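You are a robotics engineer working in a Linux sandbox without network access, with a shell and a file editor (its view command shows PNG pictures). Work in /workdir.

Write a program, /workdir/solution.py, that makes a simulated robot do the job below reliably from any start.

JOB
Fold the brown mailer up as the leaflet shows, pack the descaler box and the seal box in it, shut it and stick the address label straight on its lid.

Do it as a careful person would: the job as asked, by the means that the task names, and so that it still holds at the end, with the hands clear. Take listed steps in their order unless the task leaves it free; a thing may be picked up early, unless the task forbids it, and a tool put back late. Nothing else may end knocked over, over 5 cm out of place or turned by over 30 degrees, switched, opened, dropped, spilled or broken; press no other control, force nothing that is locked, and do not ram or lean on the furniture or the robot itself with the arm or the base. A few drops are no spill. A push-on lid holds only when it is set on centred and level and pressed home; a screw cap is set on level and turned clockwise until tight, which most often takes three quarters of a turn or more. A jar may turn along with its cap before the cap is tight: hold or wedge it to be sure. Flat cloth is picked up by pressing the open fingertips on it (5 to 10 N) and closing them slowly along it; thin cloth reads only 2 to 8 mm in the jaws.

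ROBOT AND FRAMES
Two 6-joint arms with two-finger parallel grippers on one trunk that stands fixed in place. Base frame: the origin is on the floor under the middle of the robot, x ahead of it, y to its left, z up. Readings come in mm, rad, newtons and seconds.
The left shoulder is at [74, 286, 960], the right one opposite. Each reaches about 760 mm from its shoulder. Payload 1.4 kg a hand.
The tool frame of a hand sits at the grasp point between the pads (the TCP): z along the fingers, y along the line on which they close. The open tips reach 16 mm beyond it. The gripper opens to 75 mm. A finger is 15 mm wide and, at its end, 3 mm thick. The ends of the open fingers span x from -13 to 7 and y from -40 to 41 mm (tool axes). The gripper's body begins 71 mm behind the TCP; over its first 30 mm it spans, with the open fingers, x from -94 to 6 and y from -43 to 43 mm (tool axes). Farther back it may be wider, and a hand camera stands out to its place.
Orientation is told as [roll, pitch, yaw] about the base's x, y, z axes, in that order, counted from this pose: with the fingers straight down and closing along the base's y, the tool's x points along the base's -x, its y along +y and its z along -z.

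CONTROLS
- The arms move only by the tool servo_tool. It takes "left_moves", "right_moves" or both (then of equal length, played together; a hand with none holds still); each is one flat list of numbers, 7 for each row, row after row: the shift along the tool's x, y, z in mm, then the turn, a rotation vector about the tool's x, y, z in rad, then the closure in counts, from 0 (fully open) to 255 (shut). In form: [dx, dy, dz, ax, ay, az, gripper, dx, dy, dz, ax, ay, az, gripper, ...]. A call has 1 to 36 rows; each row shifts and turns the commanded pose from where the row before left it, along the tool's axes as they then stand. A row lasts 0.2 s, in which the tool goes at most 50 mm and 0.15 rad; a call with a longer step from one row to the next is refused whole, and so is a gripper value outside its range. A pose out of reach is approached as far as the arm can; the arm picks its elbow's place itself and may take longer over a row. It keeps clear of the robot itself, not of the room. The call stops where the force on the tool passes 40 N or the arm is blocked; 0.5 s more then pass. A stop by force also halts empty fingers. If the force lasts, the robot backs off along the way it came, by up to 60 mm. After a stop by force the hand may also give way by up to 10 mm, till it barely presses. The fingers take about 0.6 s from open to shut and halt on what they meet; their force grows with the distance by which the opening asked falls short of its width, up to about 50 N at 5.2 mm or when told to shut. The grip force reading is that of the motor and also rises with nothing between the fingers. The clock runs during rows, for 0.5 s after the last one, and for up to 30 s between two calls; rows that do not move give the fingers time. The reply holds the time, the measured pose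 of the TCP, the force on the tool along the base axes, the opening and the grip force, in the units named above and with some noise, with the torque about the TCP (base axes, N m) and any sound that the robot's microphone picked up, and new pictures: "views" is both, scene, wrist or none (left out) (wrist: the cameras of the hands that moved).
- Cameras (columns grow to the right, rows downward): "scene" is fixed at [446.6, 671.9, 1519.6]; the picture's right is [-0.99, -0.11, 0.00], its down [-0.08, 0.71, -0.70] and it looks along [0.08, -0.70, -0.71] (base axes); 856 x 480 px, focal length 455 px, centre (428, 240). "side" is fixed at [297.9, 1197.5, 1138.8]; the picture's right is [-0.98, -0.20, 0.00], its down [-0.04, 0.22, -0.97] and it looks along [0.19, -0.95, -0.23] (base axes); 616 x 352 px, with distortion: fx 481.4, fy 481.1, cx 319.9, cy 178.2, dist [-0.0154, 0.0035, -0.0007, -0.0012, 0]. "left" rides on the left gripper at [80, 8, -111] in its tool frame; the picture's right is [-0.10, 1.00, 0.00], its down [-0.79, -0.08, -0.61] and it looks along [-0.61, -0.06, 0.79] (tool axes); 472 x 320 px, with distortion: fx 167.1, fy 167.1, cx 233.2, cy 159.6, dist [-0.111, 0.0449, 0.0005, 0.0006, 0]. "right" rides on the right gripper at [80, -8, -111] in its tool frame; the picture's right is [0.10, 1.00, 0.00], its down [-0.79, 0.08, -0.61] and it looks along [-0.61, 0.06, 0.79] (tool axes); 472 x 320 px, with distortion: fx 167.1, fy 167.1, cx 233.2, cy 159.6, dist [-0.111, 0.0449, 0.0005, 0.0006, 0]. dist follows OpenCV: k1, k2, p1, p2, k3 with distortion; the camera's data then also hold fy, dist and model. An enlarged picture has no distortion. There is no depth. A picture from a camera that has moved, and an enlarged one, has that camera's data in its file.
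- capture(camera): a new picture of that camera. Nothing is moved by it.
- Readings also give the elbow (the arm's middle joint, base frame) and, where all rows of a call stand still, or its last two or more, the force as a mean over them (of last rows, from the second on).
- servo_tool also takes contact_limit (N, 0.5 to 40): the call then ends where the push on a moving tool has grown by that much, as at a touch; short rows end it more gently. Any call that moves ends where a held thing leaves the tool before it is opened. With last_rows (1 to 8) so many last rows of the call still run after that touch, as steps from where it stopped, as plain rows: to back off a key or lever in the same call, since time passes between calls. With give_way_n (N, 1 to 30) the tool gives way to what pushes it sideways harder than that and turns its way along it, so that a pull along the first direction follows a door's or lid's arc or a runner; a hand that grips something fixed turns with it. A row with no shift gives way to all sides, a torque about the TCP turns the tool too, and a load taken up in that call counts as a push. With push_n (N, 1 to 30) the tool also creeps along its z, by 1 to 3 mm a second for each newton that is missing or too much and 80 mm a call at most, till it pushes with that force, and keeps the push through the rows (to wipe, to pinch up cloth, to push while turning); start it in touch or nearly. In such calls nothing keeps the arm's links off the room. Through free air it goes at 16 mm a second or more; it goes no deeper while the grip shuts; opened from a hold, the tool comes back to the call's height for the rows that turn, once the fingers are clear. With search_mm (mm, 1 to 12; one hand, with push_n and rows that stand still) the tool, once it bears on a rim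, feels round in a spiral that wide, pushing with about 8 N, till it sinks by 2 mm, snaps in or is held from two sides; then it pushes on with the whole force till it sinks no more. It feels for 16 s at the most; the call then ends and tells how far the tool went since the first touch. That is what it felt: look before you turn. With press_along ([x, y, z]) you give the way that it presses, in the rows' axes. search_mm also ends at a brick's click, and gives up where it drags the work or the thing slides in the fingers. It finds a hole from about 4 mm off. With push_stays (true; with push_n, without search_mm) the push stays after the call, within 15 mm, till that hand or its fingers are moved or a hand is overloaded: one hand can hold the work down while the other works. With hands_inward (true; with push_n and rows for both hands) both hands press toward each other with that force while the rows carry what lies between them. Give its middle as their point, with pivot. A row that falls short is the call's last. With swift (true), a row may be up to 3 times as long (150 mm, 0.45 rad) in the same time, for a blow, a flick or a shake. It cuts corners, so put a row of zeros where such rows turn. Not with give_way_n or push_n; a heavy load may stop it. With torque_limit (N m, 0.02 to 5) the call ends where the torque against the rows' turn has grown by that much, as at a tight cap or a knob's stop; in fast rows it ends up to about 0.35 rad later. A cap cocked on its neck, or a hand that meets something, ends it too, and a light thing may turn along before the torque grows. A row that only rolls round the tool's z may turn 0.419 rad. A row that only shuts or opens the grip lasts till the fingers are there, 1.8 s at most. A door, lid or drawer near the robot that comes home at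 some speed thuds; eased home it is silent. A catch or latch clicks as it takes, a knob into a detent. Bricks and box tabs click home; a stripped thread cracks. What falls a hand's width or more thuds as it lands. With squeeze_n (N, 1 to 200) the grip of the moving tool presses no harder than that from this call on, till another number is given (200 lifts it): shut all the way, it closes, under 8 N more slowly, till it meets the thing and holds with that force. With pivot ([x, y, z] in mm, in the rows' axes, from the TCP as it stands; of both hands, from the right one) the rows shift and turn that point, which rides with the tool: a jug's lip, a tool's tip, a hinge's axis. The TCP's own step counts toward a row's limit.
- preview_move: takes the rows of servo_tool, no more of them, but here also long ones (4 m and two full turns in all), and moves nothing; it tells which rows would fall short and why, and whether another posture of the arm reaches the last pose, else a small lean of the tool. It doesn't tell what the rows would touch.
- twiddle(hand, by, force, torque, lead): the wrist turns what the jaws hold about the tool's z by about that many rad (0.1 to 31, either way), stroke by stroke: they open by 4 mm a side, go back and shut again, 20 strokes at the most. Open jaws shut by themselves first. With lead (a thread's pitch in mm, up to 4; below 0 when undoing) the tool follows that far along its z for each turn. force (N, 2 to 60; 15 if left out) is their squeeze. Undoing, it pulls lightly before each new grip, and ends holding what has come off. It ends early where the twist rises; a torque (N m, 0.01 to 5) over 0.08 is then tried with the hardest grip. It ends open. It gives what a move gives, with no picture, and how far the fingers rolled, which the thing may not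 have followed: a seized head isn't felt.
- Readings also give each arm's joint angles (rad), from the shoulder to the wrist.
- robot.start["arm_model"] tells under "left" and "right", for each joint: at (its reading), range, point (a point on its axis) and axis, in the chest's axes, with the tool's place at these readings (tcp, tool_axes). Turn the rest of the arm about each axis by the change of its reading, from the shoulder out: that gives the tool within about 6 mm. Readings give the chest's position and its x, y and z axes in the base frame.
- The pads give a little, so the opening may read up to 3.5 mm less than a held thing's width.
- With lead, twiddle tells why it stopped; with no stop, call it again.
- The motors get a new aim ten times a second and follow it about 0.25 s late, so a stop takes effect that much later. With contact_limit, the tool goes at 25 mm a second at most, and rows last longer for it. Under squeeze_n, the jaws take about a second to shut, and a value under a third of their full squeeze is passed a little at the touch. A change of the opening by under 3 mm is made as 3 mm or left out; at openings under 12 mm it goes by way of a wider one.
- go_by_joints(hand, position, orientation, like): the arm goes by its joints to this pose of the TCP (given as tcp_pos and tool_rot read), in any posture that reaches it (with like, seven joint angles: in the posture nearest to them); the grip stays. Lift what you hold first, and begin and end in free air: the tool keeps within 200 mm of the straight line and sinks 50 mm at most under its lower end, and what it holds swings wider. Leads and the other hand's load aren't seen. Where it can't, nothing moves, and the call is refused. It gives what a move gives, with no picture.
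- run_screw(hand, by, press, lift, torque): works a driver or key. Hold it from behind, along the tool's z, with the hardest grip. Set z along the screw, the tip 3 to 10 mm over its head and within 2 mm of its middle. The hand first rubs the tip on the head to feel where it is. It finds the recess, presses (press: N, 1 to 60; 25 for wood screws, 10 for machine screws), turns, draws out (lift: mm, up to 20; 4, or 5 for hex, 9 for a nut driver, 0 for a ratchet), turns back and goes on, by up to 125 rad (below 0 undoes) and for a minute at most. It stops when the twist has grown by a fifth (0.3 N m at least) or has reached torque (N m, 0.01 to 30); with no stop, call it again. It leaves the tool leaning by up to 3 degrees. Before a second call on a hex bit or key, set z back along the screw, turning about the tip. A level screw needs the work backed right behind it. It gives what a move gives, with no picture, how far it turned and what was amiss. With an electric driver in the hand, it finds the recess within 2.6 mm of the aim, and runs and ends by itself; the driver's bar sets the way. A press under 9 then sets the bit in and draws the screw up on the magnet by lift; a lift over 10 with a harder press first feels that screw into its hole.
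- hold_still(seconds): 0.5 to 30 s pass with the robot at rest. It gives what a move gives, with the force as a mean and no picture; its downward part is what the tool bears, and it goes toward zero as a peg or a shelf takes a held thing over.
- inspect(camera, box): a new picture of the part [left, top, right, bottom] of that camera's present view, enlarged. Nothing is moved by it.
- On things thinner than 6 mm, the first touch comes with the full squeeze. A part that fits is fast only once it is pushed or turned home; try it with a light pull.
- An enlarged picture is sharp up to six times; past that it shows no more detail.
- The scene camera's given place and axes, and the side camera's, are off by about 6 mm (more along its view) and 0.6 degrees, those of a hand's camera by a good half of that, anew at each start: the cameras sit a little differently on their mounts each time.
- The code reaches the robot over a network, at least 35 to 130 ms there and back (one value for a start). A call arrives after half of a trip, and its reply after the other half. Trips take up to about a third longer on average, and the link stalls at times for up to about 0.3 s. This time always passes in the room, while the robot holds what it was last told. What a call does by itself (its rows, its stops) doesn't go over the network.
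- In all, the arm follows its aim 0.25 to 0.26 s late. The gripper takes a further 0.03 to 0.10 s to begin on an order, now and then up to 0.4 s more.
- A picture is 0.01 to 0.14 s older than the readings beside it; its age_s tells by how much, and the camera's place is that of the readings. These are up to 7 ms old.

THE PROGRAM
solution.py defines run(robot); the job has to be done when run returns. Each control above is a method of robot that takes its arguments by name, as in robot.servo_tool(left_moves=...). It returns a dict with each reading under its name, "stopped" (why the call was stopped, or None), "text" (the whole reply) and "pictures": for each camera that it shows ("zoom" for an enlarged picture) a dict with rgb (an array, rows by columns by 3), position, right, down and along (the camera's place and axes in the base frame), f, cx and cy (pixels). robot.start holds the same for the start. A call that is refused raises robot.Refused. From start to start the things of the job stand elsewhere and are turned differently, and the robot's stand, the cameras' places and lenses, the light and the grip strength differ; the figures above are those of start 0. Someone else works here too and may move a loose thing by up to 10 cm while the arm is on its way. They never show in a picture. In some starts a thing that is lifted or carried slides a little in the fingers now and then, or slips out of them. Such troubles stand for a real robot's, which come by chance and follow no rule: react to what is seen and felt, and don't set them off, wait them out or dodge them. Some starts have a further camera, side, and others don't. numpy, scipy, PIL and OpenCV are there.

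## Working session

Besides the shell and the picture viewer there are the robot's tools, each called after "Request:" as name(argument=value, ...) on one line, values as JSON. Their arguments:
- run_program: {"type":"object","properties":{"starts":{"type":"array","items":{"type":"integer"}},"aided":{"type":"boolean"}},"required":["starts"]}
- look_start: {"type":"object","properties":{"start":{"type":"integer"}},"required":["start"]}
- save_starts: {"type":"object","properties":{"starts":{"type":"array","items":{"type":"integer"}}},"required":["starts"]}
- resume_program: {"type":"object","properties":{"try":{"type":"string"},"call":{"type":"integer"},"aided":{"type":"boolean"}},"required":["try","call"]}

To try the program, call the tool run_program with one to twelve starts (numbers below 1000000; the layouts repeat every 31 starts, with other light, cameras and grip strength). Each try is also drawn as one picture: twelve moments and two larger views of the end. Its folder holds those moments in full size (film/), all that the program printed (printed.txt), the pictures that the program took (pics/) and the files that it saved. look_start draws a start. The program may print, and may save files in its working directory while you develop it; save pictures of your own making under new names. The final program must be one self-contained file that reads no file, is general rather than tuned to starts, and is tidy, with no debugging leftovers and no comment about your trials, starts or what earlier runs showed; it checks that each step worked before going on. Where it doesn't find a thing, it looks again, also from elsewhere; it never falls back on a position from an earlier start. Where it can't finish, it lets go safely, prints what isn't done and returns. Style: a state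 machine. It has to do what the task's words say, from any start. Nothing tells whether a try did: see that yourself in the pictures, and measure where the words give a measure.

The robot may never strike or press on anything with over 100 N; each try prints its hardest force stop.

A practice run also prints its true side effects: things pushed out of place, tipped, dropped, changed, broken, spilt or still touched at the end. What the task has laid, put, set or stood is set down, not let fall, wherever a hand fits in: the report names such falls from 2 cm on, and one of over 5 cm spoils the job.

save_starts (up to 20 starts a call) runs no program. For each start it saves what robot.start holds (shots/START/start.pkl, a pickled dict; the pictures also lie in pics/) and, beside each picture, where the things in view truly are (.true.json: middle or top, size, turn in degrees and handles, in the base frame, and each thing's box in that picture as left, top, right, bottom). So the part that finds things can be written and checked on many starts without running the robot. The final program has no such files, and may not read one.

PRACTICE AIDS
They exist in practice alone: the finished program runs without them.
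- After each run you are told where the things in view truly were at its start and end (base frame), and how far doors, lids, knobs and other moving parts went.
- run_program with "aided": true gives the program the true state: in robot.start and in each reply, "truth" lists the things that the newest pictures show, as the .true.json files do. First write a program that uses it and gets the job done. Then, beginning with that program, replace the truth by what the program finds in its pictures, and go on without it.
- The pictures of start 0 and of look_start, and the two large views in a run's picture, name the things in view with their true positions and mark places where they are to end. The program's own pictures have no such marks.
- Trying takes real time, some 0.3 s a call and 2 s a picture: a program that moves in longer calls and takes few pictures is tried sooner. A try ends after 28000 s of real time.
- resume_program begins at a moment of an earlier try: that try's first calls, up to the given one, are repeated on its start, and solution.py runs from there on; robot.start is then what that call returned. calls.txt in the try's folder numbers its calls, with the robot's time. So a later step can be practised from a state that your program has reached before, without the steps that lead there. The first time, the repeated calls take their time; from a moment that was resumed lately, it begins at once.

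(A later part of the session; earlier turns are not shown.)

```bash
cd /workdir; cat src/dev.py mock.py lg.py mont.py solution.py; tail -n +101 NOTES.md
```

```text
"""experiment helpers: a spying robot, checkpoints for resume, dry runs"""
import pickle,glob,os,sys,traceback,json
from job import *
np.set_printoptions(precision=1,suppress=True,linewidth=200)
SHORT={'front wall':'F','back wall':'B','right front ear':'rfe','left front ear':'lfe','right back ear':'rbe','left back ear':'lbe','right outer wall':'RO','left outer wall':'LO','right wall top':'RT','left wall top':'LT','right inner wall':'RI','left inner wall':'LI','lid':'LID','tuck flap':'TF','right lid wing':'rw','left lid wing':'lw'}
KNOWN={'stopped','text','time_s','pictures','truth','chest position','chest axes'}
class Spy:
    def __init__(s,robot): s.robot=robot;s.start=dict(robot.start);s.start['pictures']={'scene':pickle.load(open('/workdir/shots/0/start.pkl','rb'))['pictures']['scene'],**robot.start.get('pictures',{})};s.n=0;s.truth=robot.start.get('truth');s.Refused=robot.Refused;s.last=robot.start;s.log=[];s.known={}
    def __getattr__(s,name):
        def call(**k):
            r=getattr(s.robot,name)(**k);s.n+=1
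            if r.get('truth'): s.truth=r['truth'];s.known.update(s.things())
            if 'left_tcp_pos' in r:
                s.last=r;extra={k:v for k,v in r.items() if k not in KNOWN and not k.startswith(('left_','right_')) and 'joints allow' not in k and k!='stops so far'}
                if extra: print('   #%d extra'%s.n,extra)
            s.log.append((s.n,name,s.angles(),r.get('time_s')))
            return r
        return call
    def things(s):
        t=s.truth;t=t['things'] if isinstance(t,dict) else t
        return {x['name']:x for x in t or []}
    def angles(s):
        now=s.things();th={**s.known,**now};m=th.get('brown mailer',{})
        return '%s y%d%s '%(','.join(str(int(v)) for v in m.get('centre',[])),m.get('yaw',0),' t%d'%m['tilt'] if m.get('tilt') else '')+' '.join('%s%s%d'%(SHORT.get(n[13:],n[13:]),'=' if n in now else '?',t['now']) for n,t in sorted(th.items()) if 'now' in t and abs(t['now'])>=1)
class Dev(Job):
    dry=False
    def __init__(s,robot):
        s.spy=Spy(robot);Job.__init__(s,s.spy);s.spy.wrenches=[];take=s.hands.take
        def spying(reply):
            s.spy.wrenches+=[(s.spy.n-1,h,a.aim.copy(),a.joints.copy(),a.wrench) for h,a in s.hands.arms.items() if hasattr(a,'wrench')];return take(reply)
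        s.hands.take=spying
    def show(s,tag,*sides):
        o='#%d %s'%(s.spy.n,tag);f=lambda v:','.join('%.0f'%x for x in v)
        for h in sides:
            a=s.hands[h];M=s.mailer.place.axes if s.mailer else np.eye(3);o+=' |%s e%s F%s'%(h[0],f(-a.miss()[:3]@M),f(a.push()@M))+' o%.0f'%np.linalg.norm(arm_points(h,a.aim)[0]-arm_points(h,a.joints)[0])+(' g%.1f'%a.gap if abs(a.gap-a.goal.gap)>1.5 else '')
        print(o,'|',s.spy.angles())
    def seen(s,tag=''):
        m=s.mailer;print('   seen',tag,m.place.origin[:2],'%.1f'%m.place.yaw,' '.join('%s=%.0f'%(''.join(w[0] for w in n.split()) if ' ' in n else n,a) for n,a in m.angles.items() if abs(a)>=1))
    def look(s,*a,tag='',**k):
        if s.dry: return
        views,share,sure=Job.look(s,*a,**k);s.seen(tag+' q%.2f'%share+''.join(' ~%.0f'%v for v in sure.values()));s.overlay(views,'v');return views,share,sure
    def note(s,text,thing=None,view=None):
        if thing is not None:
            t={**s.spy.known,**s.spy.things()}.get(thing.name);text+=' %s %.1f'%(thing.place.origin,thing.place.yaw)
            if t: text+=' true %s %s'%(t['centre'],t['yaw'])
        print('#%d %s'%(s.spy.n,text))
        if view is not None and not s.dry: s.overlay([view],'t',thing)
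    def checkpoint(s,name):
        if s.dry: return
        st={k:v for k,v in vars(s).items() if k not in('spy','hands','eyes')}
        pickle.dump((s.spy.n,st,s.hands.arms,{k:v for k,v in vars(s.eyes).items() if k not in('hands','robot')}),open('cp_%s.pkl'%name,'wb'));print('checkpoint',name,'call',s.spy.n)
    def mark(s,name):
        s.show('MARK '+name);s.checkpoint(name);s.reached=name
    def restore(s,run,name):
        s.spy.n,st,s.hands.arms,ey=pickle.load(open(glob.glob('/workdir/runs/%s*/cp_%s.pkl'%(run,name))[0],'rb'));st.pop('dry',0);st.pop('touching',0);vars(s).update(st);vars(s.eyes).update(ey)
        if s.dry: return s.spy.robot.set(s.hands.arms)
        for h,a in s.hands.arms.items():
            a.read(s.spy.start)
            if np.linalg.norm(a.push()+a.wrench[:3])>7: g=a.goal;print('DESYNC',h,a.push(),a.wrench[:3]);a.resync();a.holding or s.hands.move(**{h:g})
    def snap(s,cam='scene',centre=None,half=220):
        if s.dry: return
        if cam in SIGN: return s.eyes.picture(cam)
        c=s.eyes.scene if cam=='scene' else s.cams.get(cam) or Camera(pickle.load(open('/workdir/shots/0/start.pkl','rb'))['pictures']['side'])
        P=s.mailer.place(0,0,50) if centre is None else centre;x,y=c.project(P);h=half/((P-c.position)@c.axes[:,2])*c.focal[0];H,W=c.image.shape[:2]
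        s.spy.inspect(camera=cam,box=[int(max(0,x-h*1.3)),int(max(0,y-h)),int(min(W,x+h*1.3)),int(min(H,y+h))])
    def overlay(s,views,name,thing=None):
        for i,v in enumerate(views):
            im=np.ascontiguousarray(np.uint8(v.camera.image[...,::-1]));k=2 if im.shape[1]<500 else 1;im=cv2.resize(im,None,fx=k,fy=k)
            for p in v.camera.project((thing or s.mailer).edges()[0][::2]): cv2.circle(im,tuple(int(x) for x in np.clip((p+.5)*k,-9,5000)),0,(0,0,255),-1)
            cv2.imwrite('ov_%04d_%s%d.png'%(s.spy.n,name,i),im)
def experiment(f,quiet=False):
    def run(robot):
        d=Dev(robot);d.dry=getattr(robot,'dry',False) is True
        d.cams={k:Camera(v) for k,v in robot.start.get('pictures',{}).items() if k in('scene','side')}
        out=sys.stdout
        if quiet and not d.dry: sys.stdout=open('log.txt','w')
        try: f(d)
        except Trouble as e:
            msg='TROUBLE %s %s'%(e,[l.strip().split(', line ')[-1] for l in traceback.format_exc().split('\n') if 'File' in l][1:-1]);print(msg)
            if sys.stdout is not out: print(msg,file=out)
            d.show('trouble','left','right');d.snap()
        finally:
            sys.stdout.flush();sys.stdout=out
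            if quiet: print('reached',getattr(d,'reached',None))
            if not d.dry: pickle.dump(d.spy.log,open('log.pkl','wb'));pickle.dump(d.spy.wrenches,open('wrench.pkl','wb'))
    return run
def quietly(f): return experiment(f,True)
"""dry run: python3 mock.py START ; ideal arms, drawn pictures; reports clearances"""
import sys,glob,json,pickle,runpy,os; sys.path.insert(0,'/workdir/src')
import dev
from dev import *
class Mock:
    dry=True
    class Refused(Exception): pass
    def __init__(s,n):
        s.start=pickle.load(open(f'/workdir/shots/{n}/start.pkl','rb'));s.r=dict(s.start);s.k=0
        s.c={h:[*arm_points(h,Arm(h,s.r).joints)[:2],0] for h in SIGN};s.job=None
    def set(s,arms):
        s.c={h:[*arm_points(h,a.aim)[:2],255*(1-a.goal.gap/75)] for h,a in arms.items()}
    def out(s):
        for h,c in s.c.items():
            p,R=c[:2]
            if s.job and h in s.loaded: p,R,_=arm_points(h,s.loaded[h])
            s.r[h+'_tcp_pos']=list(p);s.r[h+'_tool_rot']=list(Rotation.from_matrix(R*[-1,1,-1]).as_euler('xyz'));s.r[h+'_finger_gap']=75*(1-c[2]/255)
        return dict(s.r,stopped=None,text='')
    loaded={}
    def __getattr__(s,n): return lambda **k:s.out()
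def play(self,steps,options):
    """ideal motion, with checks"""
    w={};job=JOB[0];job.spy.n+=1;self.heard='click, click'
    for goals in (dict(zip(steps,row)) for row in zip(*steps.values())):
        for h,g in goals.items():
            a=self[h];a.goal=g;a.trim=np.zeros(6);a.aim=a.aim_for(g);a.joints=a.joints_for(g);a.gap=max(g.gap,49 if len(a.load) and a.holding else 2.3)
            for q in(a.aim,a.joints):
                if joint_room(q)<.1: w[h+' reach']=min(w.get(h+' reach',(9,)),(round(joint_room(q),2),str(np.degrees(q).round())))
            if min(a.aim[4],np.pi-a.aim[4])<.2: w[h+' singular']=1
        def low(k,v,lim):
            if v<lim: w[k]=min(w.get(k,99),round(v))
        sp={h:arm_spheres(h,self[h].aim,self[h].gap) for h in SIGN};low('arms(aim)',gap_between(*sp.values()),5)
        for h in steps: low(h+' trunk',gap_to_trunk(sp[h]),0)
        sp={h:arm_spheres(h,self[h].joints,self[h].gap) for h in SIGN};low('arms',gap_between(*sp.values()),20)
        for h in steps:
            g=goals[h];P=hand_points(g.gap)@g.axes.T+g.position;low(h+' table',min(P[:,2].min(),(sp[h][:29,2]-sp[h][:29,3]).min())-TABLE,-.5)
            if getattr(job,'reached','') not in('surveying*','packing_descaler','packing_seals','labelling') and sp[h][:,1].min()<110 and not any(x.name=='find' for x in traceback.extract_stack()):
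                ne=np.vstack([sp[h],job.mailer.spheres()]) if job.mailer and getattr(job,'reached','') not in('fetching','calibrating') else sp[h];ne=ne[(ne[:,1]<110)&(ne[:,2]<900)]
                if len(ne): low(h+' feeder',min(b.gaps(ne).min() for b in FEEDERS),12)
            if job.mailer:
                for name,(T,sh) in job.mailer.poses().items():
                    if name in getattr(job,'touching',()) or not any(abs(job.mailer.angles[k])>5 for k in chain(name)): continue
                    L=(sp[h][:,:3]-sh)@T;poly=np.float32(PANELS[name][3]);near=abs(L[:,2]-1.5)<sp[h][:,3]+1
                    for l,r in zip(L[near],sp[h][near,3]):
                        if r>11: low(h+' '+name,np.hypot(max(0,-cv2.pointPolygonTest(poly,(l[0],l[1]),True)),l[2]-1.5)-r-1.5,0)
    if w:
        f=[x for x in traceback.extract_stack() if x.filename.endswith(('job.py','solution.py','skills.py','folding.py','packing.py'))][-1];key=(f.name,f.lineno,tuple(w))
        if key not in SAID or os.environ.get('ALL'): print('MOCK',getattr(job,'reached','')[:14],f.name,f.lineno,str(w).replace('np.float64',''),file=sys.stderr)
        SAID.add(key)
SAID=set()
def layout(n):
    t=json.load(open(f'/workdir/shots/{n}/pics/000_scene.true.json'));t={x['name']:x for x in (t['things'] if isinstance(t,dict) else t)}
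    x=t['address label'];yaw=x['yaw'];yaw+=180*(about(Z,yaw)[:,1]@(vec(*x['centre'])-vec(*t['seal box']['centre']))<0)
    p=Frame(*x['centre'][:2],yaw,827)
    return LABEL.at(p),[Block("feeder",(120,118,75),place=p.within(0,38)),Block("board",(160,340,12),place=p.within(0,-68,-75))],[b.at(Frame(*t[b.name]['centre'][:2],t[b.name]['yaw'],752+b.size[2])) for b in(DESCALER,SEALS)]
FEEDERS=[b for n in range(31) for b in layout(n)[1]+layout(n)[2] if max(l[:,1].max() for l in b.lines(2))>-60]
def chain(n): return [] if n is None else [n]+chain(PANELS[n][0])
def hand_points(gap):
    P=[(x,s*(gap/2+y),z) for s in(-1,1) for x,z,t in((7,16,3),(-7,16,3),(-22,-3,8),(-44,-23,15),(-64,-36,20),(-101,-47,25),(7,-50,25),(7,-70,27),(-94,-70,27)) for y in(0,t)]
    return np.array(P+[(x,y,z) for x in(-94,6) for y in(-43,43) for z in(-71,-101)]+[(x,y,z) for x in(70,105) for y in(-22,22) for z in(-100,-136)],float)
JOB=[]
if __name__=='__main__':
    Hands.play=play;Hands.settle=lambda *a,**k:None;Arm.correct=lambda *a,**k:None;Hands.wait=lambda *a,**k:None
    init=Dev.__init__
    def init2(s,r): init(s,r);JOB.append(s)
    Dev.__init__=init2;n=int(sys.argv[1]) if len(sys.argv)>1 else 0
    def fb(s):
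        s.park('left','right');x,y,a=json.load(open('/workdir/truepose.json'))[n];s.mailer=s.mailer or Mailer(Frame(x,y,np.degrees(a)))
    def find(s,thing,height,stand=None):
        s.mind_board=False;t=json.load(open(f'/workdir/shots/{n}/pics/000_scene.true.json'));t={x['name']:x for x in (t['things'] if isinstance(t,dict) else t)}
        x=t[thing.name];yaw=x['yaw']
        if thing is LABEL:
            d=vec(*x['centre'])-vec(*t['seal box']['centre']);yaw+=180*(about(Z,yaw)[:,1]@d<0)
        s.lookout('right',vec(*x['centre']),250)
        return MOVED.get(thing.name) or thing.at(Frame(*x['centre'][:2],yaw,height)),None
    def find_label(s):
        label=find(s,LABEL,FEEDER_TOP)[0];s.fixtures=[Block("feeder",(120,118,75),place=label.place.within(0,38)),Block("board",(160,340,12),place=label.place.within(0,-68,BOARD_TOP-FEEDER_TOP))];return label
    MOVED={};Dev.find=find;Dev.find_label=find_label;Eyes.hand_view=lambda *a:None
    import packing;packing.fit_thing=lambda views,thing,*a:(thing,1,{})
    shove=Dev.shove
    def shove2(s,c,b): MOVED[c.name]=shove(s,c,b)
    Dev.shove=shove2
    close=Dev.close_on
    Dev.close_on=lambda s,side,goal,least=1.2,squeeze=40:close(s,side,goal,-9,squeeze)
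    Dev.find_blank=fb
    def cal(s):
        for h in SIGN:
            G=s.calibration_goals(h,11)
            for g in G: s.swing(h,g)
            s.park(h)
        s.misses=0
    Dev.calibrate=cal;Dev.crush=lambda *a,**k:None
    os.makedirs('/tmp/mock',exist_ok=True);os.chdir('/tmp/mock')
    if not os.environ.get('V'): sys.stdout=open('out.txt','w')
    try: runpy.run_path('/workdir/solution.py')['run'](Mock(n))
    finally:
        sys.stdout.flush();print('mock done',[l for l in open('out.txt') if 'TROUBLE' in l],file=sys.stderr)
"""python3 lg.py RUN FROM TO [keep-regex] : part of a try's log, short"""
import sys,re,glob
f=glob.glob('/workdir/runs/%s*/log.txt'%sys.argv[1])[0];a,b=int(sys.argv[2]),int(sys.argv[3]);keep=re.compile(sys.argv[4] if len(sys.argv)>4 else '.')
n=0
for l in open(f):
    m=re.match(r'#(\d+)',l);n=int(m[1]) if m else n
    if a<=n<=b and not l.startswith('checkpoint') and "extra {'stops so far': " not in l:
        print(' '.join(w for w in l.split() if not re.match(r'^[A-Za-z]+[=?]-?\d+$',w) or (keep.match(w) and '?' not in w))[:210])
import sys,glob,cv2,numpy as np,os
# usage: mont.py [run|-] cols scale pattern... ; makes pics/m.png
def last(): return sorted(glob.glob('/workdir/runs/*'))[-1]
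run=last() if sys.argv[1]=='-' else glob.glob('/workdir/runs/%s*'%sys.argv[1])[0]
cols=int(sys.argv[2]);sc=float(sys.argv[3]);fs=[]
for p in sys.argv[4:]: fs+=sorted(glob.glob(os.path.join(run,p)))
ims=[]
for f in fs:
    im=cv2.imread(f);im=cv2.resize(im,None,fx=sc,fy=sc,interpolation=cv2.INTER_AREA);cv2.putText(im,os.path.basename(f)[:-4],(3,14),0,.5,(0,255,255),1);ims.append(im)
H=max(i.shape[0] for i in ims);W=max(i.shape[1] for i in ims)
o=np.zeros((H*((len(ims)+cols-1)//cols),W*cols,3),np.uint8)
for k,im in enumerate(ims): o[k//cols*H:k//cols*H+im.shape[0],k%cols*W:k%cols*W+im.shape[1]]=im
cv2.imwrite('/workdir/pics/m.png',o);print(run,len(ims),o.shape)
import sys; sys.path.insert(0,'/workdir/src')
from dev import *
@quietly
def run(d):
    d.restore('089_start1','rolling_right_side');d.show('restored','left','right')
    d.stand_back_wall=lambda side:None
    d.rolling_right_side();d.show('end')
```

```bash
cd /workdir; ls runs | tail -20; ls runs/086*; ls runs/086*/pics | tail; cat /tmp/s/p2.py 2>/dev/null | head -30
```

```text
077_start0
078_start0
079_start0
080_start0
081_start0
082_start0
083_start0
084_start0
085_start0
086_start0
087_start0
088_start0
089_start0
089_start1
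089_start2
089_start3
089_start4
089_start6
090_start6
091_start1
calls.txt
cp_K1.pkl
cp_K2.pkl
cp_K3.pkl
film
film.png
log.pkl
log.txt
ov_0662_t0.png
pics
printed.txt
solution.py
wrench.pkl
758_zoom.json
758_zoom.png
761_zoom.json
761_zoom.png
767_zoom.json
767_zoom.png
770_zoom.json
770_zoom.png
808_zoom.json
808_zoom.png
import sys; sys.path.insert(0,'/workdir/src'); sys.path.insert(0,'/workdir')
from mock import *
d=Dev(Mock(0));d.dry=True
for n in range(int(sys.argv[1]),31,2):
    label,d.fixtures,_=layout(n);o=[]
    for pl in(Frame(378,200,-82),Frame(390,200,-62),Frame(385,220,-105)):
        d.mailer=Mailer(pl);r=d.plan_label(label);o.append('%.0f%s'%(r[0],r[1][0] if len(r)>1 else ''))
    print(n,*o,end=' | ',flush=True)
```

```bash
cd /workdir; python3 mont.py 086 3 0.45 'pics/*zoom.png'; ls runs/086*/pics; cat runs/086*/printed.txt | tail -20
```

```text
/workdir/runs/086_start0 9 (648, 1155, 3)
735_zoom.json
735_zoom.png
738_right.json
738_right.png
741_right.json
741_right.png
749_zoom.json
749_zoom.png
751_zoom.json
751_zoom.png
753_zoom.json
753_zoom.png
758_zoom.json
758_zoom.png
761_zoom.json
761_zoom.png
767_zoom.json
767_zoom.png
770_zoom.json
770_zoom.png
808_zoom.json
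808_zoom.png
reached K3
```

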